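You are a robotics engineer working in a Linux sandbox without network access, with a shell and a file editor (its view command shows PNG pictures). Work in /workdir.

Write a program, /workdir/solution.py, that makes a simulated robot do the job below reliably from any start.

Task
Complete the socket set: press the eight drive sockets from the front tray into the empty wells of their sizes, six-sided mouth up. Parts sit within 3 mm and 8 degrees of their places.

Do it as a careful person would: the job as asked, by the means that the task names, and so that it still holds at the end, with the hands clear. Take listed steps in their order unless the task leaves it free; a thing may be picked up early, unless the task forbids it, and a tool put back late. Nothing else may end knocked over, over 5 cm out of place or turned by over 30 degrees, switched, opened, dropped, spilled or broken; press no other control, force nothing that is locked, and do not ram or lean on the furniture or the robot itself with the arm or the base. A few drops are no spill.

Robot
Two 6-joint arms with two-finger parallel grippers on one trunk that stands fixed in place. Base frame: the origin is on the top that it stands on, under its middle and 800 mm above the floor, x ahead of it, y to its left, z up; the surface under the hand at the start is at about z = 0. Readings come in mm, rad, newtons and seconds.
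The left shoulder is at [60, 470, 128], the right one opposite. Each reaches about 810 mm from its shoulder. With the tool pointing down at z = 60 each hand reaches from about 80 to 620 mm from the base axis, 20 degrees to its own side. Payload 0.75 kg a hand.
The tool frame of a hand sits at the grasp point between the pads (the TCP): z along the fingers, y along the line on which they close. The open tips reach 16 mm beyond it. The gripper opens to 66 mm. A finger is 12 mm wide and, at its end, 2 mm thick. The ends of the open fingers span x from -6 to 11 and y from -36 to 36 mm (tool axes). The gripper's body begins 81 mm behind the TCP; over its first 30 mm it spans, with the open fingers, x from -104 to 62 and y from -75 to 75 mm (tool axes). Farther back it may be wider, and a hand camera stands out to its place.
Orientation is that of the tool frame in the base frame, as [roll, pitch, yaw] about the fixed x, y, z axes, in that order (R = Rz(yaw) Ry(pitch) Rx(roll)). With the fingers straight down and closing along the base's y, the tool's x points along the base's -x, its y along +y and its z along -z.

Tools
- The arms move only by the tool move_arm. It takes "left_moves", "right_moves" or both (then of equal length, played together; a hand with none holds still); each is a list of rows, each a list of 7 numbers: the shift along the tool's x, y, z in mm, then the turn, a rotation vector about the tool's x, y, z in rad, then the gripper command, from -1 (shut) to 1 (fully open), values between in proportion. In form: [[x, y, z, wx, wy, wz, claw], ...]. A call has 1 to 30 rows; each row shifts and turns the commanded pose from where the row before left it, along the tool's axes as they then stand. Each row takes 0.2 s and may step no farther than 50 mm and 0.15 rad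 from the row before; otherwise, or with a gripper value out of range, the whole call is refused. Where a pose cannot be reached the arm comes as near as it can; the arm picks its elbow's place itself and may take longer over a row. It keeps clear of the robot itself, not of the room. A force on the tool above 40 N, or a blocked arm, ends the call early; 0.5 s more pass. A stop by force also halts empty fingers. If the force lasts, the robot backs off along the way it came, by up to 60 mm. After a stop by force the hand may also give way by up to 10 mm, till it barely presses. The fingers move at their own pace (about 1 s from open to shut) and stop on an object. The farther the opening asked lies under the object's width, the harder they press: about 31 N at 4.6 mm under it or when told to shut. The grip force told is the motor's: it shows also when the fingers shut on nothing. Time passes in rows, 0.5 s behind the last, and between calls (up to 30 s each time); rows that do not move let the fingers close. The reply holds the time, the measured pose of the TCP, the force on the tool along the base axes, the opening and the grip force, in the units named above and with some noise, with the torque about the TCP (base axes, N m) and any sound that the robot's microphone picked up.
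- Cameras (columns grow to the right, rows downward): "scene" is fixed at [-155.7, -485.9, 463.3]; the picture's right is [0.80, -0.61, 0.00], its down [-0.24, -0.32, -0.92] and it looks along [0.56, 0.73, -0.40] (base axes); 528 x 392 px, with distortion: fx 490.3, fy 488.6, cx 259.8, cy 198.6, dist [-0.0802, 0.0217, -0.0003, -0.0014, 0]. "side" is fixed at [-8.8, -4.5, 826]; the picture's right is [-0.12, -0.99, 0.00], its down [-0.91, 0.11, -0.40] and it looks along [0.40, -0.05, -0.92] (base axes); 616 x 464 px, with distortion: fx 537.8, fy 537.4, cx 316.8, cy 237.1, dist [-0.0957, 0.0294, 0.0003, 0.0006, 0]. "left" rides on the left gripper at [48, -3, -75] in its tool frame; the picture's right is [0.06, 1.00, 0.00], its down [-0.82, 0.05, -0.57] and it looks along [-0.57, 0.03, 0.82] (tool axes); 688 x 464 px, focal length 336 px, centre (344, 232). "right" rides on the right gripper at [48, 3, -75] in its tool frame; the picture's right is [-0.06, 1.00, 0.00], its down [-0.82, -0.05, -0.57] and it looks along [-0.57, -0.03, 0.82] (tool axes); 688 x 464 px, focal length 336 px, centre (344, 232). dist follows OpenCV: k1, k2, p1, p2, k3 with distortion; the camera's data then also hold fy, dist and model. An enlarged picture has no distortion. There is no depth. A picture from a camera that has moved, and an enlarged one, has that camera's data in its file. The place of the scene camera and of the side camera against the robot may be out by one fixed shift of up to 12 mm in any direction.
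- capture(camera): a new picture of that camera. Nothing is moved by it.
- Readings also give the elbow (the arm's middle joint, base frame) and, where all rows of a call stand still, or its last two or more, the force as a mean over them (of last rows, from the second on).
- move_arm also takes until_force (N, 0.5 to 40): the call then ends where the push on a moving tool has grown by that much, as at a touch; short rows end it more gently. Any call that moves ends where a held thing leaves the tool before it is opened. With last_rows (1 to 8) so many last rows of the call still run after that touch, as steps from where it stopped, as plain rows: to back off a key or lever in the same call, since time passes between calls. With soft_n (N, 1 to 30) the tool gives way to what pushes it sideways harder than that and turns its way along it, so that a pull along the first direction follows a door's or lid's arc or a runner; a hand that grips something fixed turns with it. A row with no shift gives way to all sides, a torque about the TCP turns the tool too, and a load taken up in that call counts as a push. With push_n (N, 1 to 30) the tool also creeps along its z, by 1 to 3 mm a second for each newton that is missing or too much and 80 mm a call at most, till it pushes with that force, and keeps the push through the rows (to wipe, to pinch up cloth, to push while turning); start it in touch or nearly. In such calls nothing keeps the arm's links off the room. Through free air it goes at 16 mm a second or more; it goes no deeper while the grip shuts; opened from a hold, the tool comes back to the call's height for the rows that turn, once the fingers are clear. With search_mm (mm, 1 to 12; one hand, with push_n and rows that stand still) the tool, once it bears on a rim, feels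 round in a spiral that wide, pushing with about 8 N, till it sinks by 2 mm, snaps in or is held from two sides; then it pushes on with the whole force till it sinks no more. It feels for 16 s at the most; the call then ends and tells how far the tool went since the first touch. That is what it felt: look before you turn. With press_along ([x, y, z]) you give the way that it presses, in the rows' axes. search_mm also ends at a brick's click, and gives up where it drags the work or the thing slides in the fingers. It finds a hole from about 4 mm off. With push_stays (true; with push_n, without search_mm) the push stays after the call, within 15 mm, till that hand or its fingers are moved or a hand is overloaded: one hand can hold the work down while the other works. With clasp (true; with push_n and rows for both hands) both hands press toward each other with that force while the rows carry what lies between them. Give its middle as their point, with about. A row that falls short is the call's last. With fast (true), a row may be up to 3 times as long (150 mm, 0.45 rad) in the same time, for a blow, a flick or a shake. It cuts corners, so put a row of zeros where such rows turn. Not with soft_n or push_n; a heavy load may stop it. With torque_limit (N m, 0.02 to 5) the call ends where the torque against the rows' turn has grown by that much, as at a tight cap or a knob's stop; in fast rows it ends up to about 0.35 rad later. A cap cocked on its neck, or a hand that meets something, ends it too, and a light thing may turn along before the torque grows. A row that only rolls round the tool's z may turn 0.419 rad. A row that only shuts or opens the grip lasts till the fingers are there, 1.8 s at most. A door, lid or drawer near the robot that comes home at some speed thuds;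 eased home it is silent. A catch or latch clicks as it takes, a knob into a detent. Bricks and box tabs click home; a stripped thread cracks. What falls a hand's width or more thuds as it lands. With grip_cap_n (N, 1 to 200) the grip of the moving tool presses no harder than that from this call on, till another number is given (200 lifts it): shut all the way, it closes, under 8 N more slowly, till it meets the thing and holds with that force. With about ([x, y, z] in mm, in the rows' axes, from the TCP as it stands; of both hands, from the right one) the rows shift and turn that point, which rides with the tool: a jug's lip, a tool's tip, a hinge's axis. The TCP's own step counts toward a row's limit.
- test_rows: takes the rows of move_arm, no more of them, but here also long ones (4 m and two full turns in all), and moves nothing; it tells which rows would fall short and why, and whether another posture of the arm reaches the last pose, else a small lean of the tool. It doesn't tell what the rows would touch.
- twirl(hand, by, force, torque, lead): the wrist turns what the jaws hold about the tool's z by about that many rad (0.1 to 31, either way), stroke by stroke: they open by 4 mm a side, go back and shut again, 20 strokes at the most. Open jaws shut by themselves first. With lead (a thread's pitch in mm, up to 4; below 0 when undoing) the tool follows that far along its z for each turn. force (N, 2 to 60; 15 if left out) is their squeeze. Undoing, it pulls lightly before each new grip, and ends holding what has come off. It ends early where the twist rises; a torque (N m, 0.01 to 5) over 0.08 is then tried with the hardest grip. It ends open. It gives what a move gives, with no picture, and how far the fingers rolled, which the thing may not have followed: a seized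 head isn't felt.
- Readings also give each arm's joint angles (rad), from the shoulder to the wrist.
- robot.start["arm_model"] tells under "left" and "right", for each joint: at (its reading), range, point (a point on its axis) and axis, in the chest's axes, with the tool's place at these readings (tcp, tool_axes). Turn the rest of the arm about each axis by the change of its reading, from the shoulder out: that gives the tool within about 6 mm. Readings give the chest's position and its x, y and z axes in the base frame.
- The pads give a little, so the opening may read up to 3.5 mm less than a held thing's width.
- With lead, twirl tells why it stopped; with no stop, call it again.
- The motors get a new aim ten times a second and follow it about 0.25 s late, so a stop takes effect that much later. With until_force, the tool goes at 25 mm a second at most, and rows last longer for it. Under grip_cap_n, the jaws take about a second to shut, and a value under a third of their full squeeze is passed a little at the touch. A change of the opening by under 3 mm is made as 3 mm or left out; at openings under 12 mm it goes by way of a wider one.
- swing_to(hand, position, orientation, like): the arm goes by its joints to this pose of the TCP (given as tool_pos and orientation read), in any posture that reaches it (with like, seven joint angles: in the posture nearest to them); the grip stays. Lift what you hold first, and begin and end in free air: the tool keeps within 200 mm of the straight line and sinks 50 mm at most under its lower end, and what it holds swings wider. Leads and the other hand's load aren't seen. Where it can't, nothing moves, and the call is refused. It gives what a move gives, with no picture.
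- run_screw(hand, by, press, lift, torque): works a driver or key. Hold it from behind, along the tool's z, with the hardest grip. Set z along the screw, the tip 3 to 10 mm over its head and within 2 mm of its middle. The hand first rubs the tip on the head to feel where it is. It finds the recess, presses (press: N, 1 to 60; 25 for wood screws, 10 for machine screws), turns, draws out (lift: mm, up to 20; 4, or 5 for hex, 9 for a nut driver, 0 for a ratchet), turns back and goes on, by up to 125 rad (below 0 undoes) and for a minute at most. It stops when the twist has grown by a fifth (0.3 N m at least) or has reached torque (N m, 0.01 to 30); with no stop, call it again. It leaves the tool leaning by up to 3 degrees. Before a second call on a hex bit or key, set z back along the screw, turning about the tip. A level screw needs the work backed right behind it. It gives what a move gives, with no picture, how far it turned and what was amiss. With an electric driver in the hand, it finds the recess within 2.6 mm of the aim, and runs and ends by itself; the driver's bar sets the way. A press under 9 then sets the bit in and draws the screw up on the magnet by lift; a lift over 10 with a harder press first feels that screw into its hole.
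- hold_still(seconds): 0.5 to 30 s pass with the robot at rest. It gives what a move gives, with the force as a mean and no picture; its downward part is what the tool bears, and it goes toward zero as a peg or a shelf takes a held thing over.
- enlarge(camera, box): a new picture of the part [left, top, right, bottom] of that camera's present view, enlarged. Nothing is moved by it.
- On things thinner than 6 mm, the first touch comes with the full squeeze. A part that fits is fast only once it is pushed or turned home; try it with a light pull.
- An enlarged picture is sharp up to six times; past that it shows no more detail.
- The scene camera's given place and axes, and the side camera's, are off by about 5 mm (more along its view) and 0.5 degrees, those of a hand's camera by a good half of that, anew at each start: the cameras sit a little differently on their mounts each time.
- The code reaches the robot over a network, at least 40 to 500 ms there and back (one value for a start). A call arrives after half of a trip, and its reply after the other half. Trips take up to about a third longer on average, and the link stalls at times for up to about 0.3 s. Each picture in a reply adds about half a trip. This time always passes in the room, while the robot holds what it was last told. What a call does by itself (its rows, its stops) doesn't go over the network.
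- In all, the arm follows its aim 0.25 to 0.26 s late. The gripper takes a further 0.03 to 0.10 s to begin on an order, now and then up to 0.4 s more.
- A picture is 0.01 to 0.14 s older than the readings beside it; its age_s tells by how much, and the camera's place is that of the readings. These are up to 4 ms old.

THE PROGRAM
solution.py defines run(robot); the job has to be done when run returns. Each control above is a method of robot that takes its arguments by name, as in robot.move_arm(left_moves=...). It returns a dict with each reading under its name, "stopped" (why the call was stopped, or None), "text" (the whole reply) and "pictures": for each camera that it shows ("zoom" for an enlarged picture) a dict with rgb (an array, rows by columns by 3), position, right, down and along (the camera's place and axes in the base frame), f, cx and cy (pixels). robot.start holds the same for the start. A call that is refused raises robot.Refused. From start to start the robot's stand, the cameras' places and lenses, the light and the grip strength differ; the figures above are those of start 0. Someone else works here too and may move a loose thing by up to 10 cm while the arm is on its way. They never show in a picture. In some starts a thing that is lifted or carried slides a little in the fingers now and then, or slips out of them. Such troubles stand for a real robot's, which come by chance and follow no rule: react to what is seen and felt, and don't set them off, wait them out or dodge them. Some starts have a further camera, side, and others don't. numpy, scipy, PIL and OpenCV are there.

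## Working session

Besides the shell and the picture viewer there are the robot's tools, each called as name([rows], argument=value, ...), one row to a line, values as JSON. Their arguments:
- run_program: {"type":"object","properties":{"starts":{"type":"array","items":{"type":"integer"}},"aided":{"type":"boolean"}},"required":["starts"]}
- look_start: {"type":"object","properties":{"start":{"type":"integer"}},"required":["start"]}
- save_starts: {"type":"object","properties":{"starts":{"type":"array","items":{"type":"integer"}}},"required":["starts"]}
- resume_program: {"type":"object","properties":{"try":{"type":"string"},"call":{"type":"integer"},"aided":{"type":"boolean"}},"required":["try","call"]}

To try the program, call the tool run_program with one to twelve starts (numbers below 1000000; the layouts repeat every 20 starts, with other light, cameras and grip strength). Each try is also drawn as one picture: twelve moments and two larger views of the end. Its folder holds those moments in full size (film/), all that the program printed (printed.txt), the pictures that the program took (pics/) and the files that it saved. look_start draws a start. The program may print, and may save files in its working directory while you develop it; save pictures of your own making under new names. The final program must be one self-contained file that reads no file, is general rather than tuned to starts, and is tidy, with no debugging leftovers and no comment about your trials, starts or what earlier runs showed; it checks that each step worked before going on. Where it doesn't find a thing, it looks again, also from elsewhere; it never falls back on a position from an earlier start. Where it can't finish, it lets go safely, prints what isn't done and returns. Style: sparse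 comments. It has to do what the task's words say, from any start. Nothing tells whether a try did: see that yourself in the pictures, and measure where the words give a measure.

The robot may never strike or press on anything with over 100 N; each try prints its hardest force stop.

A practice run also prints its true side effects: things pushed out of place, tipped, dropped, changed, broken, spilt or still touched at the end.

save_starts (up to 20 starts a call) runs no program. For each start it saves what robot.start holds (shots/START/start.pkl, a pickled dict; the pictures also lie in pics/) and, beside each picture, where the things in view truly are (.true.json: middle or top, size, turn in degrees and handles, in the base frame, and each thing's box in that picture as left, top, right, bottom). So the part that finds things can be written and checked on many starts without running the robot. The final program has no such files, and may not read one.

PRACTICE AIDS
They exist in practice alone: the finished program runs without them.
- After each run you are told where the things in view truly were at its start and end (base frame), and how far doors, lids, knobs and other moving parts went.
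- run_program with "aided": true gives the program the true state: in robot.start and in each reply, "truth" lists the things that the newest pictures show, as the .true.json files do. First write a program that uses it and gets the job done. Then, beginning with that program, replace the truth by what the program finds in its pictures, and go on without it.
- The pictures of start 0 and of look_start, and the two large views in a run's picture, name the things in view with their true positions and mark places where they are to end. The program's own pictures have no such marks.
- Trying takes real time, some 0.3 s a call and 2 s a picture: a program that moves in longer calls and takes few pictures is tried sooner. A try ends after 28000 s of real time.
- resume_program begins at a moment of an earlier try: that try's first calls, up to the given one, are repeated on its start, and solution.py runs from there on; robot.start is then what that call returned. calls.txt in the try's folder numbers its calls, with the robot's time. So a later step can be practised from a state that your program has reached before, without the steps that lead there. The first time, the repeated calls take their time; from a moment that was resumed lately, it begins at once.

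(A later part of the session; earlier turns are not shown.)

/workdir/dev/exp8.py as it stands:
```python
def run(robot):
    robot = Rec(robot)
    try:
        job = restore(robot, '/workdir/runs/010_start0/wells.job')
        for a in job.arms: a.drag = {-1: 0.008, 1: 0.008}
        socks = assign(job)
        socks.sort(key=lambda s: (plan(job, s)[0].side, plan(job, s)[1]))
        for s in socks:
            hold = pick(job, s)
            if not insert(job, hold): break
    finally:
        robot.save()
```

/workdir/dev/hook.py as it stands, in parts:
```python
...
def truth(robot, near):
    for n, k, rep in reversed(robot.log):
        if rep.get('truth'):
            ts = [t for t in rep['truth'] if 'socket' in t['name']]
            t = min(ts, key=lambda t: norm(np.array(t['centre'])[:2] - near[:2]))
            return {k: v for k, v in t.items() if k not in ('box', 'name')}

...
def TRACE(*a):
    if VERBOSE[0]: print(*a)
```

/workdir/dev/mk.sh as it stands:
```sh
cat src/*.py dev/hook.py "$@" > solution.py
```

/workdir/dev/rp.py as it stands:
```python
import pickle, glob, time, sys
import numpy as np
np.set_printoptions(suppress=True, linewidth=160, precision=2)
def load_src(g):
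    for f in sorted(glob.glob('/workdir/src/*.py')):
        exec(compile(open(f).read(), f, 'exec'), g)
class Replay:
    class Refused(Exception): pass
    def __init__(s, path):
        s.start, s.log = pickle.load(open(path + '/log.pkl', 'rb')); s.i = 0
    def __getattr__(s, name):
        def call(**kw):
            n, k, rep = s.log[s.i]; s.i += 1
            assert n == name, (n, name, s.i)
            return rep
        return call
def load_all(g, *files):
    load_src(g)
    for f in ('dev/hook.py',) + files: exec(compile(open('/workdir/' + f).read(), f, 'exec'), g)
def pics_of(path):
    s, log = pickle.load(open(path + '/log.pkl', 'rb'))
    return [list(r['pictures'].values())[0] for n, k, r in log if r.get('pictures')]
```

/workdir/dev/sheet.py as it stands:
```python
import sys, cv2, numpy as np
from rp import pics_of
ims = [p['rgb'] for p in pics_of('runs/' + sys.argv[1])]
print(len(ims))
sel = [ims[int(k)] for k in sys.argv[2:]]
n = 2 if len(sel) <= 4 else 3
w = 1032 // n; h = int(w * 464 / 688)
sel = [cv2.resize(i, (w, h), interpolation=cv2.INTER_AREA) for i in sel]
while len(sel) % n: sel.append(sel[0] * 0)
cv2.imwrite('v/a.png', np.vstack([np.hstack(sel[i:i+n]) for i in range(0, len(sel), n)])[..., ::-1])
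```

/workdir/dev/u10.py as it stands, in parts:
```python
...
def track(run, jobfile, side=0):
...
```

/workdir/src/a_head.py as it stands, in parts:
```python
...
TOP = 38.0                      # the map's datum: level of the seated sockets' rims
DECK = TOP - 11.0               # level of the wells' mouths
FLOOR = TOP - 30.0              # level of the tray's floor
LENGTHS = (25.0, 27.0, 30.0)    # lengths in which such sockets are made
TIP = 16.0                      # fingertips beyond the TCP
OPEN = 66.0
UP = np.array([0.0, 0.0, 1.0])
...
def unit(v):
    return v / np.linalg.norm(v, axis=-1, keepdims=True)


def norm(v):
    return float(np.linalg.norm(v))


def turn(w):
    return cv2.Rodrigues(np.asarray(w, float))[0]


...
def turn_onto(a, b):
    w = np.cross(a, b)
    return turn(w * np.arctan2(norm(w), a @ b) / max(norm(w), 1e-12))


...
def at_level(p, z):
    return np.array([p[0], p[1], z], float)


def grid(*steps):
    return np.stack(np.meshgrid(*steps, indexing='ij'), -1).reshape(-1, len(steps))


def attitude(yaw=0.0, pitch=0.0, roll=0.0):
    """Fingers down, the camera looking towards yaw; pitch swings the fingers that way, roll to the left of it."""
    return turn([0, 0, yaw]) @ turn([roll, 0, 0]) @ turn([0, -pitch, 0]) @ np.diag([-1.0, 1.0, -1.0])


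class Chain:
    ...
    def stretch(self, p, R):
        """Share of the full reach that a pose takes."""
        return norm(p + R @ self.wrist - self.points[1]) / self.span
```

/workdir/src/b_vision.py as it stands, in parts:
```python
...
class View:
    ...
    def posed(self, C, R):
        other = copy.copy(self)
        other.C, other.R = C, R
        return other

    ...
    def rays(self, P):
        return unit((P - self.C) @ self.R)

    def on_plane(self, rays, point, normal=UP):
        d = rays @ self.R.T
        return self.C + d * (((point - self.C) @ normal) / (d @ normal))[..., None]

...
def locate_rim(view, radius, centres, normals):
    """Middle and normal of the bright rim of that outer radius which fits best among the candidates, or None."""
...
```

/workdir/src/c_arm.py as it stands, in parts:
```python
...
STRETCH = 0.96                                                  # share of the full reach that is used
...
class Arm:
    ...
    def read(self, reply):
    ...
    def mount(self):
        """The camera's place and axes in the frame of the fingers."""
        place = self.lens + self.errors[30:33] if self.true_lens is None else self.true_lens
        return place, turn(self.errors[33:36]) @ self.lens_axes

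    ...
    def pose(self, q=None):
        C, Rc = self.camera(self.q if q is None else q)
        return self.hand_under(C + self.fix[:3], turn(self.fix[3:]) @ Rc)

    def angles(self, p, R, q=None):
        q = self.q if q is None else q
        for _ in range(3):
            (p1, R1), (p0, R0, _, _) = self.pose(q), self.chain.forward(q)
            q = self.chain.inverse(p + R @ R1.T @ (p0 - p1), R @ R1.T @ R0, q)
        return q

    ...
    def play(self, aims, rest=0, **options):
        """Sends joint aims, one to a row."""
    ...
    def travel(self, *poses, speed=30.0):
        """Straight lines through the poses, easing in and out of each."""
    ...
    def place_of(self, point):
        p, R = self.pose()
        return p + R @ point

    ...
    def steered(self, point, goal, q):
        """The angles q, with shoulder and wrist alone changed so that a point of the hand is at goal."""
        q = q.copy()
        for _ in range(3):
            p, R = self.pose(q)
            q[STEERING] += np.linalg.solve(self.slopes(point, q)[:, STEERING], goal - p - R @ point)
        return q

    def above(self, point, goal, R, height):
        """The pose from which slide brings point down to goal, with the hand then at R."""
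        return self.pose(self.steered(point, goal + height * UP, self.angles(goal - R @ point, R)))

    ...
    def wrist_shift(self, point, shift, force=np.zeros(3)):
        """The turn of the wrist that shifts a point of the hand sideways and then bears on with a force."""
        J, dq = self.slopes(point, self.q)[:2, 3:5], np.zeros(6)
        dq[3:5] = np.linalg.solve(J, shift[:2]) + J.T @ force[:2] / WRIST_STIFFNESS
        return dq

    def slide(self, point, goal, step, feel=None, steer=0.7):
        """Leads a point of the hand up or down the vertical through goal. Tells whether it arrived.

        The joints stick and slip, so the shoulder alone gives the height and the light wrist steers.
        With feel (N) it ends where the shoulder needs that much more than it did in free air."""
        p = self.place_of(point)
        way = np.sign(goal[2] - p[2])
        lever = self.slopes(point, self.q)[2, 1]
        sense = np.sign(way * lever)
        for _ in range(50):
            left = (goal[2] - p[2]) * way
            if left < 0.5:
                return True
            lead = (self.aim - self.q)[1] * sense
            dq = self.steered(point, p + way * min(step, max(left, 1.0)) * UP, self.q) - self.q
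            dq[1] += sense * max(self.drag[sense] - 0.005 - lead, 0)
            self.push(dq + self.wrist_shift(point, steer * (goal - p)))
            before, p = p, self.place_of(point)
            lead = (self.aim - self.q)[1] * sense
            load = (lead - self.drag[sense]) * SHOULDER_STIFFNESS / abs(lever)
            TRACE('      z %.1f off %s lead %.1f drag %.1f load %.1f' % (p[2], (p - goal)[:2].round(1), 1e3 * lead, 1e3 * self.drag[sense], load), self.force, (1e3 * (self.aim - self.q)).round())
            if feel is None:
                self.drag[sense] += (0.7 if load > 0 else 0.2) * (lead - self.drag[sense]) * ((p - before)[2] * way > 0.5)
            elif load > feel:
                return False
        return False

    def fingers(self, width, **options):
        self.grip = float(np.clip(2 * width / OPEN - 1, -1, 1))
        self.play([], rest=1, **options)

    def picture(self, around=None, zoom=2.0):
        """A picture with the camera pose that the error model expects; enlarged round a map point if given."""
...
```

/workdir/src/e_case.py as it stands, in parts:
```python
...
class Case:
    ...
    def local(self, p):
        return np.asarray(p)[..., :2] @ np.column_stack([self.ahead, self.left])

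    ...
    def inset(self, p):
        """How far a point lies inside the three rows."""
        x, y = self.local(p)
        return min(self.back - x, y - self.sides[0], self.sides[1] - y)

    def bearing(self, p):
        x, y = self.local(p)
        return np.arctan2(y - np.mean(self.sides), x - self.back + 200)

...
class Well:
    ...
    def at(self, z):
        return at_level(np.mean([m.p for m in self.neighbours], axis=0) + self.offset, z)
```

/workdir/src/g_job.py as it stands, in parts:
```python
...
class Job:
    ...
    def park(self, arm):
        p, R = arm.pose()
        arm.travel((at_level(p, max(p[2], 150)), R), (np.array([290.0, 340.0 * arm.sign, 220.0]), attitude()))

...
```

```bash
cd /workdir && cat > src/f_hold.py <<'EOF'
# ---------------------------------------------------------------- loose sockets

class Socket:
    """A socket that is to be fitted: top is the middle of its rim, and normal points out of its mouth."""

    def __init__(self, mark):
        self.mark, self.top, self.normal = mark, mark.p, UP
        self.radius, self.length = mark.outer - 0.2, mark.p[2] - FLOOR
        self.well, self.done = None, False

    def __str__(self):
        return 'the socket of %.0f x %.0f mm' % (2 * self.radius, self.length)


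class Hold:
    """Where a socket sits in the frame of the fingers: the middle of its rim, and its axis towards the foot."""

    def __init__(self, arm, socket, top, axis):
        self.arm, self.socket, self.top, self.axis = arm, socket, top, axis

    @property
    def foot(self):
        return self.top + self.socket.length * self.axis

    def sight(self):
        arm, radius = self.arm, self.socket.radius
        view = arm.picture(arm.place_of(self.top), 4.0 if radius < 11 else 3.0).posed(*arm.mount())
        centres = self.top * [1, 0, 1] + grid(np.arange(-10, 10, 0.7), np.arange(-1.4, 1.5, 0.7), np.arange(-7.5, 12, 1.5))
        return locate_rim(view, radius, centres, [turn([0, a, 0]) @ -self.axis for a in np.arange(-5, 6) * 0.12])

    def calibrate(self, level):
        """With the socket still standing, the level of its rim gives its distance, and so its exact radius."""
        found = self.sight()
        if found:
            (p, R), lens = self.arm.pose(), self.arm.mount()[0]
            scale = (level - (p + R @ lens)[2]) / (R @ (found[0] - lens))[2]
            TRACE('   calibrate', found[0], np.degrees(-found[1][:2]), np.degrees(R.T @ -UP)[:2], 'scale %.3f' % scale)
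            if abs(scale - 1) < 0.06 and (R @ found[1])[2] > np.cos(0.12):
                self.top, self.axis = lens + scale * (found[0] - lens), unit(R.T @ -UP * [1, 0, 1])
                self.socket.radius *= scale
            else:
                self.top, self.axis = found[0], unit(-found[1] * [1, 0, 1])
        return bool(found)

    def measure(self):
        """A change that a slide along the axis explains is taken as such, since that is the more exact."""
        found = self.sight()
        if found:
            top, axis, lens = found[0], unit(-found[1] * [1, 0, 1]), self.arm.mount()[0]
            slid = np.linalg.lstsq(np.column_stack([self.axis, lens - top]), lens - self.top, rcond=None)[0][0]
            if norm(self.top + slid * self.axis - top) < 2.5 and norm(axis - self.axis) < 0.065:
                self.top = self.top + slid * self.axis
            else:
                self.top, self.axis = top, axis
            TRACE('   held', self.top, np.degrees(self.axis[0]).round(1), 'raw', top, np.degrees(axis[0]).round(1), 'slid %.1f' % slid, self.arm.width)
        else:
            TRACE('   held: not seen', self.arm.width)
        return bool(found)

    def upright(self, yaw):
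        """The attitude with that yaw in which the socket is vertical."""
        return attitude(yaw) @ turn_onto(self.axis, UP)


EOF
python - <<'EOF'
s = open('src/c_arm.py').read()
s = s.replace('''    def fingers(self''', '''    def stir(self, point, radius, force):
        """Leads a point of the hand round a growing spiral and back, against friction of up to that force."""
        aims = []
        for k in range(1, 30):
            way = np.array([np.cos(0.6 * k), np.sin(0.6 * k), 0]) * min(0.25 + k / 33, k / 2, (29 - k) / 4)
            aims.append(self.aim + self.wrist_shift(point, radius * way, force * way))
        self.play(aims, rest=1)

    def reaches(self, p, R):
        q = self.angles(p, R)
        inside = (q > self.chain.range[:, 0] + 0.1).all() and (q < self.chain.range[:, 1] - 0.1).all()
        return inside and self.chain.stretch(p, R) < STRETCH and norm(self.pose(q)[0] - p) < 1

    def fingers(self''')
s = s.replace("""            dq = self.steered(point, p + way * min(step, max(left, 1.0)) * UP, self.q) - self.q
""", """            dq = self.steered(point, p + way * min(step, max(left, 1.0)) * UP, self.q) - self.q
""")
open('src/c_arm.py', 'w').write(s)
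h = open('src/a_head.py').read()
h = h.replace("FLOOR = TOP - 30.0              # level of the tray's floor\nLENGTHS = (25.0, 27.0, 30.0)    # lengths in which such sockets are made\n", "FLOOR = TOP - 30.4              # level of the tray's floor\n")
open('src/a_head.py', 'w').write(h)
e = open('src/e_case.py').read()
e = e.replace('''    def bearing(self, p):''', '''    def row(self, p):
        """Direction of the row that is nearest to a point."""
        x, y = self.local(p)
        return self.left if self.back - x < min(y - self.sides[0], self.sides[1] - y) else self.ahead

    def bearing(self, p):''')
open('src/e_case.py', 'w').write(e)
EOF
cat > dev/lab.py <<'EOF'

def assign(job):
    socks = [Socket(m) for m in job.map.marks if len(m.seen) >= 3 and job.case.inset(m.p) > 25 and 30 < m.p[2] < 40 and job.case.local(m.p)[0] < job.case.back - 140]
    cost = np.array([[((2 * w.radius + 0.8 - 2 * s.radius) / 1.0) ** 2 + ((w.depth - s.length) / 0.8) ** 2 for w in job.wells] for s in socks])
    for i, j in zip(*linear_sum_assignment(cost)):
        socks[i].well = job.wells[j]
        print(socks[i].mark.p, '%.1f %.1f' % (2 * socks[i].radius, socks[i].length), job.wells[j].at(0), '%.1f' % cost[i, j])
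    return socks

def plan(job, sock):
    best = None
    for arm in job.arms:
        for pitch in np.arange(0, 0.7, 0.03):
            ok = True
            for p in (sock.mark.p, sock.well.at(52.0)):
                R = attitude(arm.heading(p), pitch)
                ok &= arm.chain.stretch(p - R @ [2, 0, 5], R) < STRETCH
            if ok:
                if best is None or pitch < best[1]: best = arm, pitch
                break
    return best

def tr(job, p):
    t = truth(job.robot, p)
    return t and (t['centre'], t['tilt'], t['size'][0])

def pick(job, sock):
    arm, pitch = plan(job, sock)
    other = job.arms[1 - job.arms.index(arm)]
    if other.pose()[0][2] < 200: job.park(other)
    m = sock.mark
    print('PICK', arm.side, 'pitch', round(np.degrees(pitch)), m.p, 2 * m.outer, 'call', len(job.robot.log))
    R = attitude(arm.heading(m.p), pitch)
    axis = R.T @ -UP
    depth = min(sock.length - 15.5, 12)
    G = np.array([3.0, 0, TIP - depth / 2]) - axis * depth / 2
    arm.grip = 2 * (2 * m.outer + 14) / OPEN - 1
    p, R0 = arm.pose()
    arm.travel((at_level(p, max(p[2], 85)), R0), arm.above(G, m.p, R, 36))
    job.map.track(arm.picture())
    arm.slide(G, m.p + 8 * UP, 9)
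    arm.slide(G, m.p, 3, feel=6)
    arm.fingers(0)
    TRACE('   closed', arm.width, arm.squeeze, G, arm.place_of(G))
    m.present = False
    hold = Hold(arm, sock, G, axis)
    hold.calibrate(m.p[2])
    TRACE('   top in map', arm.place_of(hold.top), m.p, sock.radius)
    return hold

def insert(job, hold, bias=np.zeros(3)):
    arm, sock = hold.arm, hold.socket
    well = sock.well
    row, heading = job.case.row(well.at(0)), arm.heading(well.at(0))
    along = heading + (np.arctan2(row[1], row[0]) - heading + np.pi / 2) % np.pi - np.pi / 2
    for yaw in (along, heading):
        R = hold.upright(yaw)
        if arm.reaches(well.at(DECK) - R @ hold.foot, R): break
    p, R0 = arm.pose()
    arm.travel((p + 55 * UP, R0), arm.above(hold.foot, well.at(DECK), R, 38))
    for attempt in range(4):
        arm.slide(hold.foot, well.at(45) + bias, 6)
        hold.measure()
        shown = job.map.track(arm.picture())
        TRACE('   shown', len(shown), 'fix', arm.fix[:3], tr(job, well.at(0)), arm.place_of((hold.top + hold.foot) / 2), 'yaw', np.degrees(yaw).round())
        arm.slide(hold.foot, well.at(32) + bias, 3.5, feel=4)
        for k in range(4):
            arm.slide(hold.foot, well.at(21.5) + bias, 1.6, feel=3.5, steer=0.5)
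            f = arm.place_of(hold.foot) - well.at(0)
            print('    at', f.round(1), 'call', len(job.robot.log))
            if f[2] < 23.2 or k == 3: break
            arm.stir(hold.foot, 1.5 + 0.7 * k, 1.0 + 0.4 * k)
            print('    stirred', (arm.place_of(hold.foot) - well.at(0)).round(1))
        hold.measure()
        f = arm.place_of(hold.foot) - well.at(0)
        print('  TRY', attempt, 'foot', f.round(1), 'tip z %.1f' % arm.place_of(np.array([3, 0, TIP]))[2], tr(job, well.at(0)), 'call', len(job.robot.log))
        if f[2] < 23.5:
            arm.fingers(2 * sock.radius + 6)
            arm.play([], rest=2)
            press(job, arm, sock)
            return True
        arm.slide(hold.foot, well.at(52), 8, steer=0.3)
    return False

def look_at_seat(job, arm, sock):
    well = sock.well
    view = arm.picture(well.at(TOP), 2.0)
    job.map.track(view)
    centres = well.at(TOP) + grid(np.arange(-4, 4.1, 0.7), np.arange(-4, 4.1, 0.7), np.arange(-1.5, 8, 1.5))
    found = locate_rim(view, sock.radius, centres, [UP])
    if found:
        print('  SEAT', found[0] - well.at(TOP), np.degrees(found[1][:2]), 'miss', (view.on_plane(view.rays(found[0]), well.at(TOP)) - well.at(TOP))[:2], tr(job, well.at(0)))
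    else:
        print('  SEAT not seen', tr(job, well.at(0)))

def press(job, arm, sock):
    well = sock.well
    lean = np.arccos(-arm.pose()[1][2, 2])
    P = np.array([4 + 5 * min(lean / 0.15, 1), 0, TIP])
    arm.slide(P, at_level(arm.place_of(P), TOP + 18), 20, steer=0)
    look_at_seat(job, arm, sock)
    arm.fingers(2 * sock.radius - 5)
    arm.slide(P, well.at(TOP + 3), 5)
    arm.slide(P, well.at(TOP - 5), 2.5, feel=9, steer=0.3)
    print('  pressed', arm.place_of(P) - well.at(TOP), arm.force)
    arm.slide(P, at_level(arm.place_of(P), TOP + 20), 24, steer=0)
    look_at_seat(job, arm, sock)
EOF
sh dev/mk.sh dev/lab.py dev/exp8.py && python -c "import solution"
```

```text
(no output)
```

resume_program(try="010_start0", call=73, aided=true)

```text
start 0: the program ran to its end; ended at 437 s after 163 calls; force stops 0; side effects: socket38in is still touched; picture: runs/020_start0/film.png
truly, at the start (base frame, mm): three-eighths drive socket middle [311.0, 108.0, 23.0], turned -90.0 degrees; three-eighths drive socket middle [310.0, -64.0, 23.0], turned -90.0 degrees; three-eighths drive socket middle [310.0, 22.0, 23.0], turned 83.0 degrees; three-eighths drive socket middle [329.0, 151.0, 21.0], turned 83.0 degrees; three-eighths drive socket middle [310.0, -150.0, 21.0], turned 78.0 degrees; three-eighths drive socket middle [328.0, -21.0, 21.0], turned 87.0 degrees; quarter drive socket middle [329.0, 65.0, 20.0], turned 80.0 degrees; quarter drive socket middle [320.0, -116.0, 20.0], turned -9.0 degrees; small ratchet reversing lever middle [401.0, 144.0, 36.0], turned to -24.0 degrees (shut -24.0, open 24.0); small ratchet release button middle [402.0, 163.0, 36.0], slid to -0.0 (shut 0.0, open 2.0); small ratchet middle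 [402.0, 102.0, 30.0], turned -90.0 degrees; quarter drive socket middle [342.0, -218.0, 26.0], turned 153.0 degrees; quarter drive socket middle [309.0, -218.0, 26.0], turned -12.0 degrees; quarter drive socket middle [294.0, -218.0, 26.0], turned 159.0 degrees; quarter drive socket middle [360.0, -218.0, 26.0], turned 87.0 degrees; quarter drive socket middle [324.0, 220.0, 26.0], turned 90.0 degrees
truly, at the end (base frame, mm): three-eighths drive socket middle [311.0, 108.0, 23.0], turned -90.0 degrees; three-eighths drive socket middle [310.0, -64.0, 23.0], turned -90.0 degrees; three-eighths drive socket middle [310.0, 22.0, 23.0], turned 83.0 degrees; three-eighths drive socket middle [507.0, 185.0, 61.0], turned 40.0 degrees; three-eighths drive socket middle [310.0, -150.0, 21.0], turned 78.0 degrees; three-eighths drive socket middle [488.0, 217.0, 25.0], turned 149.0 degrees; quarter drive socket middle [329.0, 65.0, 20.0], turned 80.0 degrees; quarter drive socket middle [320.0, -116.0, 20.0], turned -9.0 degrees; three-eighths drive socket middle [512.0, 199.0, 25.0], turned -111.0 degrees; large ratchet release button middle [471.0, 166.0, 36.0], slid to -0.0 (shut 0.0, open 2.0); three-eighths drive socket middle [508.0, 217.0, 25.0], turned -115.0 degrees; three-eighths drive socket middle [511.0, 150.0, 25.0], turned -101.0 degrees; large ratchet reversing lever middle [469.0, 142.0, 36.0], turned to -24.0 degrees (shut -24.0, open 24.0); three-eighths drive socket middle [468.0, 217.0, 25.0], turned 129.0 degrees; three-eighths drive socket middle [510.0, 125.0, 23.0], turned -61.0 degrees; three-eighths drive socket middle [448.0, 218.0, 25.0], turned 164.0 degrees
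truly, parts that move: small ratchet reversing lever turns from -24 (shut) to 24 (open) degrees: -24 at the start, -24 to -24 on the way, -24 at the end; small ratchet release button slides from 0 (shut) to 2 (open) mm: -0 at the start, -0 to -0 on the way, -0 at the end; large ratchet release button slides from 0 (shut) to 2 (open) mm: -0 at the start, -0 to -0 on the way, -0 at the end; large ratchet reversing lever turns from -24 (shut) to 24 (open) degrees: -24 at the start, -24 to -24 on the way, -24 at the end
] yaw -91.0
      z 42.7 off [ 0.8 -0.1] lead 9.2 drag 7.8 load 1.0 [-1.5  2.1 -0.7] [  4.   9. -13. -10.   6.   4.]
      z 39.2 off [ 0.7 -0.3] lead 9.2 drag 7.8 load 1.1 [0.  1.  0.8] [  3.   9. -13.  -9.   9.   4.]
      z 33.4 off [-0.9  0.7] lead 4.8 drag 7.8 load -2.2 [-5.5  5.3 -1.3] [  3.   5. -13.  -8.   4.   4.]
      z 32.3 off [-0.8  0.3] lead 4.4 drag 7.8 load -2.6 [-7.9  5.5 -0.3] [  3.   4. -11.  -9.   0.   4.]
      z 32.3 off [-0.8  0.3] lead 7.2 drag 7.8 load -0.4 [-7.6  5.4  1.6] [  3.   7. -11.  -9.  -3.   4.]
      z 32.3 off [-0.3 -0.2] lead 9.7 drag 7.8 load 1.4 [-6.4  4.3  2.6] [  2.  10. -10.  -9.  -4.   4.]
      z 29.4 off [ 1.1 -1.6] lead 5.8 drag 7.8 load -1.5 [-3.6  1.2  1.3] [  2.   6.  -8. -11.   2.   3.]
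      z 29.2 off [ 2. -2.] lead 9.4 drag 7.8 load 1.2 [ 1.7 -0.9  1. ] [  2.   9.  -9. -12.  11.   3.]
      z 28.6 off [ 1.5 -1.9] lead 10.5 drag 7.8 load 2.0 [-4.5  3.3  2.2] [-0. 11. -8. -9. 13.  3.]
      z 28.3 off [ 1.1 -2. ] lead 9.9 drag 7.8 load 1.6 [-2.9  3.5  3.4] [ -0.  10.  -2. -11.  10.   3.]
      z 27.0 off [ 1.4 -2.7] lead 12.2 drag 7.8 load 3.2 [ 4.2 -3.4  5.6] [ -1.  12.  -6. -14.  20.   3.]
      z 26.9 off [ 1.4 -2.7] lead 15.0 drag 7.8 load 5.4 [ 0.  -1.   3.8] [ -3.  15.  -6. -14.  25.   2.]
    at [ 1.4 -2.7 26.9] call 151
    stirred [ 1.1 -2.5 24.8]
      z 24.8 off [ 0.9 -2.4] lead 12.1 drag 7.8 load 3.2 [ 8.8 -7.4  6.2] [ -5.  12.  -2. -12.  24.   0.]
      z 24.8 off [ 0.9 -2.3] lead 15.0 drag 7.8 load 5.3 [ 5.8 -5.2  4.6] [ -5.  15.  -2. -15.  27.   0.]
    at [ 0.9 -2.3 24.8] call 154
    stirred [ 0.8 -2.  24.2]
      z 24.1 off [ 0.9 -1.9] lead 13.3 drag 7.8 load 4.1 [ 6.5 -5.8  5.8] [ -6.  13.   4. -13.  23.   1.]
    at [ 0.9 -1.9 24.1] call 156
    stirred [ 0.7 -1.6 23.1]
      z 23.0 off [ 0.6 -1.6] lead 15.1 drag 7.8 load 5.4 [ 7.9 -6.7  9.8] [ -6.  15.   2. -14.  26.  -0.]
    at [ 0.6 -1.6 23. ] call 158
   held [8.32 0.49 0.24] -28.1 raw [8.32 0.49 0.24] -28.1 slid 3.1 18.4
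  TRY 3 foot [ 0.6 -1.6 25.8] tip z 33.9 ([511.0, 178.0, 35.0], 27, 21.0) call 159
      z 28.0 off [ 0.8 -0.7] lead 27.1 drag 22.2 load 3.7 [13.2 -9.8 -6.7] [ -7. -27.   1. -11.  32.  -1.]
      z 28.3 off [ 0.7 -0.6] lead 41.6 drag 25.6 load 11.8 [ 17.2 -12.  -10.5] [ -7. -42.   2. -11.  39.  -1.]
      z 44.5 off [-3.2  7. ] lead 19.1 drag 25.6 load -4.8 [ 9.1 -6.5 -0.3] [ -0. -19. -12.  -8.  15.   4.]
      z 51.9 off [-2.8  5.6] lead 18.7 drag 24.3 load -4.2 [ 6.  -3.8 -1. ] [ -0. -19. -13.  -6.  12.   5.]
```

```bash
cd /workdir && tail -n +9 runs/020_start0/printed.txt | cut -c1-170 | sed -n 1,125p
```

```text
PICK left pitch 0 [328.72 -21.71  34.76] 14.16896007763969 call 0
      z 61.0 off [0.5 0.5] lead 2.3 drag 8.0 load -4.1 [-5.3  8.9 -1.6] [  3.   2.  -0.   4.  -7. -10.]
      z 52.7 off [ 0.6 -0.2] lead 3.4 drag 6.9 load -2.5 [-3.3  7.8  0.2] [ 3.  3.  0.  6. -6. -9.]
      z 43.7 off [ 0.3 -0.1] lead 3.1 drag 6.2 load -2.2 [-4.9  7.8 -1.8] [ 2.  3.  1.  7. -6. -9.]
      z 43.6 off [ 0.3 -1. ] lead 4.6 drag 5.6 load -0.7 [-2.   3.5  0.2] [ 2.  5.  1.  8. -2. -8.]
      z 43.5 off [ 0.2 -1.1] lead 6.0 drag 5.6 load 0.3 [-0.7  2.   1.5] [ 1.  6.  1.  7.  0. -8.]
      z 41.7 off [-0.9  0.4] lead 4.6 drag 5.6 load -0.7 [-3.2  6.2  0. ] [ 2.  5.  1.  4. -4. -6.]
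      z 37.8 off [-1.1  0. ] lead 2.9 drag 5.4 load -1.7 [-4.9  6.6  0.1] [ 1.  3.  1.  2. -5. -5.]
      z 36.8 off [ 0.6 -0.9] lead 6.5 drag 5.4 load 0.9 [-2.1  3.   0.6] [ 1.  7.  1.  3. -0. -3.]
      z 33.5 off [0.2 0.3] lead 4.0 drag 5.4 load -1.0 [-3.2  5.8 -0.1] [ 1.  4.  1.  6. -2. -3.]
   closed 15.6 31.4 [3.   0.   4.34] [328.27 -20.34  31.78]
   calibrate [0.45 0.7  3.01] [-5.66 -1.97] [-0.77 -0.45] scale 0.978
   top in map [329.55 -21.45  34.78] [328.82 -21.86  34.78] 6.7359650743578
      z 59.3 off [ 0.6 -0.9] lead 12.4 drag 5.4 load 5.7 [ 0.5 -0.4  1.2] [ -2.  12.  -9. -10.   8.   8.]
      z 51.6 off [-1.7  0.4] lead 9.2 drag 5.4 load 3.1 [-2.6  1.4  1.5] [ -2.   9.  -9. -11.   2.   6.]
      z 46.4 off [-0.3 -0.4] lead 10.9 drag 8.0 load 2.3 [-3.1  1.2  0. ] [ -2.  11.  -9. -12.   3.   6.]
      z 44.0 off [0.4 0.9] lead 8.6 drag 10.0 load -1.2 [-3.3  1.3  0.7] [-1.  9. -9. -8.  3.  6.]
   held [1.46 0.62 0.88] -0.8 raw [1.52 0.51 0.77] -1.9 slid -0.4 15.6
   shown 4 fix [-0.08 -0.06  0.11] ([488.0, 218.0, 58.0], 2, 17.0) [489.21 216.89  58.21] yaw -1.0
      z 41.8 off [0.6 0.6] lead 9.7 drag 9.7 load -0.0 [-2.9  0.9  1.5] [-1. 10. -9. -6.  3.  4.]
      z 37.1 off [-0.4  1.3] lead 7.4 drag 9.7 load -1.9 [-5.   2.7  0.1] [-1.  7. -9. -3. -1.  2.]
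      z 34.8 off [1. 0.] lead 9.6 drag 9.7 load -0.1 [-2.1  0.9  1.2] [-1. 10. -8. -2.  3.  3.]
      z 31.4 off [-0.5 -1.6] lead 8.0 drag 9.7 load -1.4 [-3.2  1.4  0.5] [-1.  8. -8. -9.  3.  3.]
      z 30.6 off [ 0.4 -2. ] lead 10.1 drag 9.7 load 0.3 [-0.7 -1.2  1.1] [ -1.  10.  -8. -13.   8.   3.]
      z 29.4 off [-0.4  0.2] lead 10.9 drag 9.7 load 0.9 [-1.3  0.4  0.5] [ -1.  11.  -8. -10.   3.   3.]
      z 27.6 off [ 0.  -0.1] lead 10.3 drag 9.7 load 0.5 [-1.8  0.4  0.5] [ -1.  10.  -8. -10.   5.   3.]
      z 27.6 off [ 0.8 -0.1] lead 13.5 drag 9.7 load 3.1 [-3.1  1.4  2.2] [ -1.  14.  -8. -10.   6.   2.]
      z 27.5 off [ 0.7 -0. ] lead 16.7 drag 9.7 load 5.6 [-0.6  0.2  5.4] [-0. 17. -8. -9.  6.  2.]
    at [ 0.7 -0.  27.5] call 29
    stirred [-0.4  0.  22.5]
      z 22.5 off [-0.  -0.3] lead 6.9 drag 9.7 load -2.3 [-0.8  0.8  0.4] [ -1.   7.  -5. -12.   3.   1.]
      z 22.3 off [0.3 0.4] lead 8.7 drag 9.7 load -0.9 [-0.6 -0.2  0.9] [-1.  9. -6. -9.  2.  1.]
      z 22.1 off [0.2 0.4] lead 10.3 drag 9.7 load 0.4 [-0.7  0.1  0.7] [-1. 10. -5. -8.  1.  1.]
      z 21.3 off [0.3 0. ] lead 10.7 drag 9.7 load 0.8 [-0.5  0.   1.7] [-1. 11. -6. -9.  3.  1.]
    at [ 0.3  0.  21.3] call 34
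   held [1.46 0.62 1.15] -0.8 raw [1.74 0.49 0.65] -3.3 slid 0.3 15.6
  TRY 0 foot [ 0.3  0.  21.1] tip z 33.4 ([488.0, 217.0, 34.0], 1, 17.0) call 35
      z 44.8 off [-2.   1.3] lead 19.4 drag 8.0 load 9.2 [ 2.9 -2.1 -3.1] [ -4. -19.  -7. -11.   4.   1.]
      z 57.5 off [-1.5  1.3] lead 16.5 drag 15.9 load 0.4 [ 5.5 -2.5 -1.3] [ -4. -16.  -7. -11.   4.   1.]
  SEAT [-1.45 -0.86  5.18] [ 3.38 -1.28] miss [ 0.83 -0.78] ([488.0, 217.0, 25.0], 0, 17.0)
      z 55.1 off [-2.6 -0.5] lead 8.8 drag 9.7 load -0.8 [-3.4  1.5  1.7] [ -3.   9.  -7. -13.  -0.   1.]
      z 49.6 off [-1.3  0.1] lead 7.9 drag 9.5 load -1.3 [-3.6  2.   1.4] [ -4.   8.  -7. -13.  -3.   1.]
      z 44.4 off [0.2 0.6] lead 6.9 drag 9.2 load -1.8 [-3.5  2.4  0.8] [ -3.   7.  -6. -10.  -2.   2.]
      z 42.8 off [ 1.8 -0.4] lead 10.7 drag 8.8 load 1.5 [-1.7  1.8  0.8] [-4. 11. -6. -7.  4.  1.]
      z 39.6 off [0.3 0.5] lead 7.9 drag 10.1 load -1.8 [-1.9  0.9  0.3] [-3.  8. -6. -6.  3.  1.]
      z 39.1 off [1.1 0. ] lead 12.0 drag 9.7 load 1.9 [-0.4  0.4  0.8] [-3. 12. -6. -6.  6.  1.]
      z 37.7 off [0.4 0.2] lead 14.0 drag 9.7 load 3.5 [-3.   1.8  4.3] [-3. 14. -6. -6.  3.  1.]
      z 37.7 off [0.4 0.2] lead 19.0 drag 9.7 load 7.6 [-6.   4.   7.3] [-3. 19. -6. -5.  1.  1.]
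      z 37.7 off [0.6 0.3] lead 23.8 drag 9.7 load 11.4 [-5.3  3.3  9. ] [-3. 24. -6. -5. -1.  1.]
  pressed [ 0.56  0.33 -0.34] [-5.3  3.3  9. ]
      z 54.2 off [ 0.1 -0.4] lead 18.9 drag 16.3 load 2.1 [ 3.9 -2.4 -1.6] [ -2. -19.  -6.  -8.   4.   2.]
      z 59.7 off [ 0.7 -0.8] lead 15.6 drag 18.1 load -2.0 [ 6.5 -3.  -0.3] [ -2. -16.  -5.  -7.   5.   2.]
  SEAT [-1.31 -0.8   5.41] [ 3.14 -2.6 ] miss [ 0.88 -0.78] ([488.0, 217.0, 25.0], 0, 17.0)
PICK left pitch 0 [330.28 150.21  34.69] 19.72014350015576 call 53
      z 62.0 off [-0.7 -1. ] lead 12.7 drag 9.7 load 3.0 [ 0.7 -0.7  1.9] [-0. 13. -0. -5.  4. -3.]
      z 51.2 off [-0.5  0.6] lead 9.2 drag 11.8 load -2.5 [-1.1  1.6  1.2] [-1.  9. -2. -2.  3. -3.]
      z 44.6 off [ 0.4 -0.5] lead 14.2 drag 11.3 load 2.8 [ 1.3 -1.2  1.2] [-1. 14. -2. -2.  6. -3.]
      z 41.2 off [-0.5  0.7] lead 10.6 drag 13.3 load -2.6 [-0.6  1.   0.4] [-0. 11. -2. -3.  2. -3.]
      z 37.1 off [-0.3  0.6] lead 7.9 drag 12.8 load -4.7 [-1.8  1.5  1.3] [-0.  8. -2. -2.  1. -2.]
      z 35.1 off [-0.  -0.2] lead 9.0 drag 12.8 load -3.6 [0.1 1.2 1.4] [-1.  9. -2. -1.  3. -3.]
   closed 18.4 30.6 [3.   0.   4.41] [330.47 150.19  35.02]
   calibrate [2.24 0.52 6.  ] [-0.9  -0.25] [ 0.42 -0.45] scale 0.985
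   top in map [330.9  150.41  34.65] [330.17 150.42  34.65] 9.522974157581237
      z 54.3 off [-2.2 -0.2] lead 6.2 drag 12.8 load -4.9 [-6.3  3.7 -1.3] [ -3.   6. -17. -11.  -1.  -3.]
      z 48.4 off [0.3 0.1] lead 5.0 drag 11.5 load -4.8 [-8.5  4.7 -2.3] [ -3.   5. -14.  -8.  -0.  -3.]
      z 48.2 off [ 2.2 -1.2] lead 10.3 drag 10.2 load 0.1 [-2.8  1.3  1.1] [ -3.  10. -13.  -8.   7.  -3.]
      z 43.9 off [0.6 0.1] lead 8.6 drag 10.2 load -1.2 [-3.4  2.4  0.2] [ -3.   9. -13.  -7.   7.  -3.]
   held: not seen 18.4
   shown 6 fix [ 0.03  0.07 -0.2 ] ([510.0, 175.0, 58.0], 1, 21.0) [512.93 173.98  57.08] yaw -91.0
      z 41.3 off [0.8 0. ] lead 10.7 drag 9.8 load 0.6 [-2.2  0.9  1.8] [ -3.  11. -13.  -5.   8.  -3.]
      z 34.5 off [-1.5  1.4] lead 3.7 drag 9.8 load -4.5 [-7.9  6.  -1.1] [ -3.   4. -11.  -4.  -1.  -3.]
      z 31.7 off [ 1.  -0.1] lead 4.2 drag 9.8 load -4.2 [-3.5  1.3  0.3] [ -3.   4. -11.  -3.   6.  -3.]
      z 31.0 off [ 2.2 -0.8] lead 7.3 drag 9.8 load -1.9 [ 2.3 -1.9  1. ] [ -3.   7. -13.  -2.  14.  -3.]
      z 28.1 off [-1.8 -0.2] lead 4.7 drag 9.8 load -3.8 [-7.9  4.3 -1.9] [ -2.   5. -12.  -8.   4.  -3.]
      z 27.6 off [-1.2 -0.4] lead 7.0 drag 9.8 load -2.1 [-4.7  1.9  0.3] [ -2.   7. -13. -10.   3.  -3.]
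      z 26.5 off [0.3 0.3] lead 7.4 drag 9.8 load -1.8 [-4.5  4.3 -0.5] [ -2.   7. -12.  -6.   3.  -2.]
      z 26.6 off [0.5 0.3] lead 10.4 drag 9.8 load 0.4 [-6.2  4.9  2.6] [ -2.  10. -12.  -5.   3.  -2.]
      z 26.4 off [0.7 0. ] lead 9.1 drag 9.8 load -0.6 [-3.1  1.8  4.4] [-2.  9. -4. -4. -4. -3.]
      z 26.5 off [ 0.9 -0.2] lead 12.0 drag 9.8 load 1.6 [-3.7  2.5  5.7] [-2. 12. -4. -4. -3. -3.]
      z 21.5 off [1.3 0.2] lead 6.9 drag 9.8 load -2.2 [-3.3  3.  -1.1] [ 0.  7. -6. -7.  4. -1.]
    at [ 1.3  0.2 21.5] call 81
   held [4.19 0.58 2.66] -0.0 raw [4.19 0.58 2.66] -0.0 slid 0.2 18.4
  TRY 0 foot [ 1.4  1.3 23.6] tip z 37.4 ([511.0, 175.0, 35.0], 1, 21.0) call 82
      z 24.5 off [1.4 1.7] lead 26.5 drag 17.6 load 6.6 [ 5.6 -3.6 -3.5] [  1. -26.  -5.  -6.   8.  -1.]
      z 34.6 off [0.5 1.8] lead 22.5 drag 23.8 load -1.0 [ 5.6 -3.5 -0.7] [  1. -23.  -5.  -4.   4.  -1.]
      z 41.6 off [-0.9  2.3] lead 24.7 drag 23.5 load 0.9 [ 1.8 -0.7 -3. ] [  1. -25.  -4.  -4.  -3.  -1.]
      z 50.2 off [ 0.3 -0. ] lead 25.8 drag 24.4 load 1.1 [ 6.7 -3.9 -0.8] [  1. -26.  -0.  -7.  -0.  -1.]
      z 53.1 off [ 0.9 -0.3] lead 23.6 drag 25.4 load -1.3 [ 6.  -4.4 -1.4] [  1. -24.  -1.  -7.   3.  -1.]
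      z 47.1 off [-0.4  0.1] lead 11.5 drag 9.8 load 1.3 [-1.6  0.1  1. ] [  1.  12. -13.  -7.  12.  -2.]
      z 43.0 off [-1.6  0.9] lead 8.1 drag 11.0 load -2.2 [-3.8  2.9 -0.4] [  1.   8. -13.  -7.   6.  -1.]
   held: not seen 18.4
   shown 6 fix [ 0.08 -0.02 -0.17] ([508.0, 175.0, 55.0], 1, 21.0) [510.88 174.9   56.53] yaw -91.0
      z 39.1 off [-1.1  0.7] lead 6.5 drag 10.4 load -2.9 [-5.2  4.  -0.5] [  1.   7. -12.  -7.   2.  -1.]
      z 35.4 off [-0.5  0.3] lead 5.8 drag 10.4 load -3.4 [-5.9  3.1 -1. ] [  1.   6. -11.  -7.   0.  -1.]
      z 32.6 off [ 0.7 -0.6] lead 6.8 drag 10.4 load -2.7 [-4.5  2.   0.9] [  1.   7. -11.  -7.   4.  -1.]
      z 32.0 off [ 1.1 -0.9] lead 7.6 drag 10.4 load -2.1 [-3.2  1.8 -0.2] [  1.   8. -11.  -8.   9.  -1.]
      z 28.5 off [-1.5  1. ] lead 5.0 drag 10.4 load -4.0 [-6.7  4.5 -0.4] [  1.   5. -13.  -8.   1.  -1.]
      z 28.5 off [-0.9  0.6] lead 4.7 drag 10.4 load -4.2 [-8.   5.2  0.7] [ 1.  5. -6. -8. -7. -1.]
      z 28.6 off [-0.1 -0.2] lead 6.7 drag 10.4 load -2.8 [-6.1  4.5  2.6] [  1.   7.  -3.  -8. -10.  -1.]
      z 28.6 off [ 0.5 -0.5] lead 9.6 drag 10.4 load -0.6 [-5.4  4.2  4.1] [ 1. 10. -2. -8. -8. -1.]
      z 28.3 off [ 1.4 -0.9] lead 12.2 drag 10.4 load 1.3 [-2.3  0.9  6.3] [ 1. 12. -3. -9. -3. -1.]
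      z 28.2 off [ 1.4 -0.9] lead 14.9 drag 10.4 load 3.3 [-3.7  2.5  6.3] [ 1. 15. -3. -8. -1.  2.]
      z 28.2 off [ 1.5 -0.9] lead 17.8 drag 10.4 load 5.5 [-3.3  2.   8.5] [ 1. 18. -3. -8.  2.  2.]
    at [ 1.5 -0.9 28.2] call 102
    stirred [ 1.6 -0.4 27.8]
      z 27.9 off [ 1.6 -0.4] lead 17.8 drag 10.4 load 5.5 [-6.   3.9  6.8] [ 3. 18.  2. -9. -1.  0.]
    at [ 1.6 -0.4 27.9] call 104
    stirred [ 2.4  3.6 25.2]
      z 25.2 off [2.4 3.6] lead 17.9 drag 10.4 load 5.6 [-4.9  6.   8.5] [11. 18. -2. -2. -2.  4.]
    at [ 2.4  3.6 25.2] call 106
    stirred [ 1.8  5.7 22.4]
      z 22.3 off [2.2 5.4] lead 15.7 drag 10.4 load 3.9 [ 1.7  2.7 11.7] [17. 16. -5.  3. -7.  4.]
    at [ 2.2  5.4 22.3] call 108
   held [6.64 0.55 2.46] -23.1 raw [6.64 0.55 2.46] -23.1 slid 4.5 18.4
  TRY 1 foot [ 2.3 -3.  25. ] tip z 36.1 ([512.0, 177.0, 36.0], 21, 21.0) call 109
      z 32.6 off [ 0.4 -6.5] lead 14.4 drag 25.0 load -7.9 [ 7.9 -3.1 -0.9] [ 11. -14. -17.  -2.  12.   5.]
      z 39.2 off [-3.7 -7.7] lead 20.6 drag 22.9 load -1.7 [ 0.1 -0.6 -2.9] [  4. -21. -16.  -7.   5.   5.]
      z 46.2 off [-3.5 -6.9] lead 23.2 drag 22.4 load 0.6 [ 0.8 -0.7 -3.2] [  3. -23. -15. -13.   4.   5.]
      z 53.2 off [-1.5 -5.2] lead 21.5 drag 23.0 load -1.1 [ 3.  -2.5 -1.9] [  3. -21. -14. -12.   7.   5.]
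      z 47.3 off [-0.7 -0.6] lead 5.5 drag 10.4 load -3.7 [-7.   3.9 -1.2] [  2.   5. -13.  -8.   3.   4.]
      z 45.5 off [-0.4 -0.8] lead 5.9 drag 9.5 load -2.6 [-5.3  2.9  0.4] [  3.   6. -12. -11.   3.   4.]
   held [6.18 0.49 4.21] -8.2 raw [6.18 0.49 4.21] -8.2 slid 5.6 18.4
   shown 9 fix [ 0.15 -0.03 -0.03] ([509.0, 179.0, 57.0], 20, 21.0) [511.94 181.26  55.12] yaw -91.0
      z 38.9 off [0.9 2.2] lead 7.0 drag 8.7 load -1.3 [-5.1  2.7  0. ] [  2.   7. -12.  -6.   4.   4.]
      z 33.8 off [-0.4  1.3] lead 3.5 drag 8.7 load -3.9 [-5.   3.5 -0.5] [  2.   4. -11.  -6.   1.   4.]
```

```bash
cd /workdir && python dev/sheet.py 020_start0 1 2 4 5 8 9 11 12 14
```

```text
21
```

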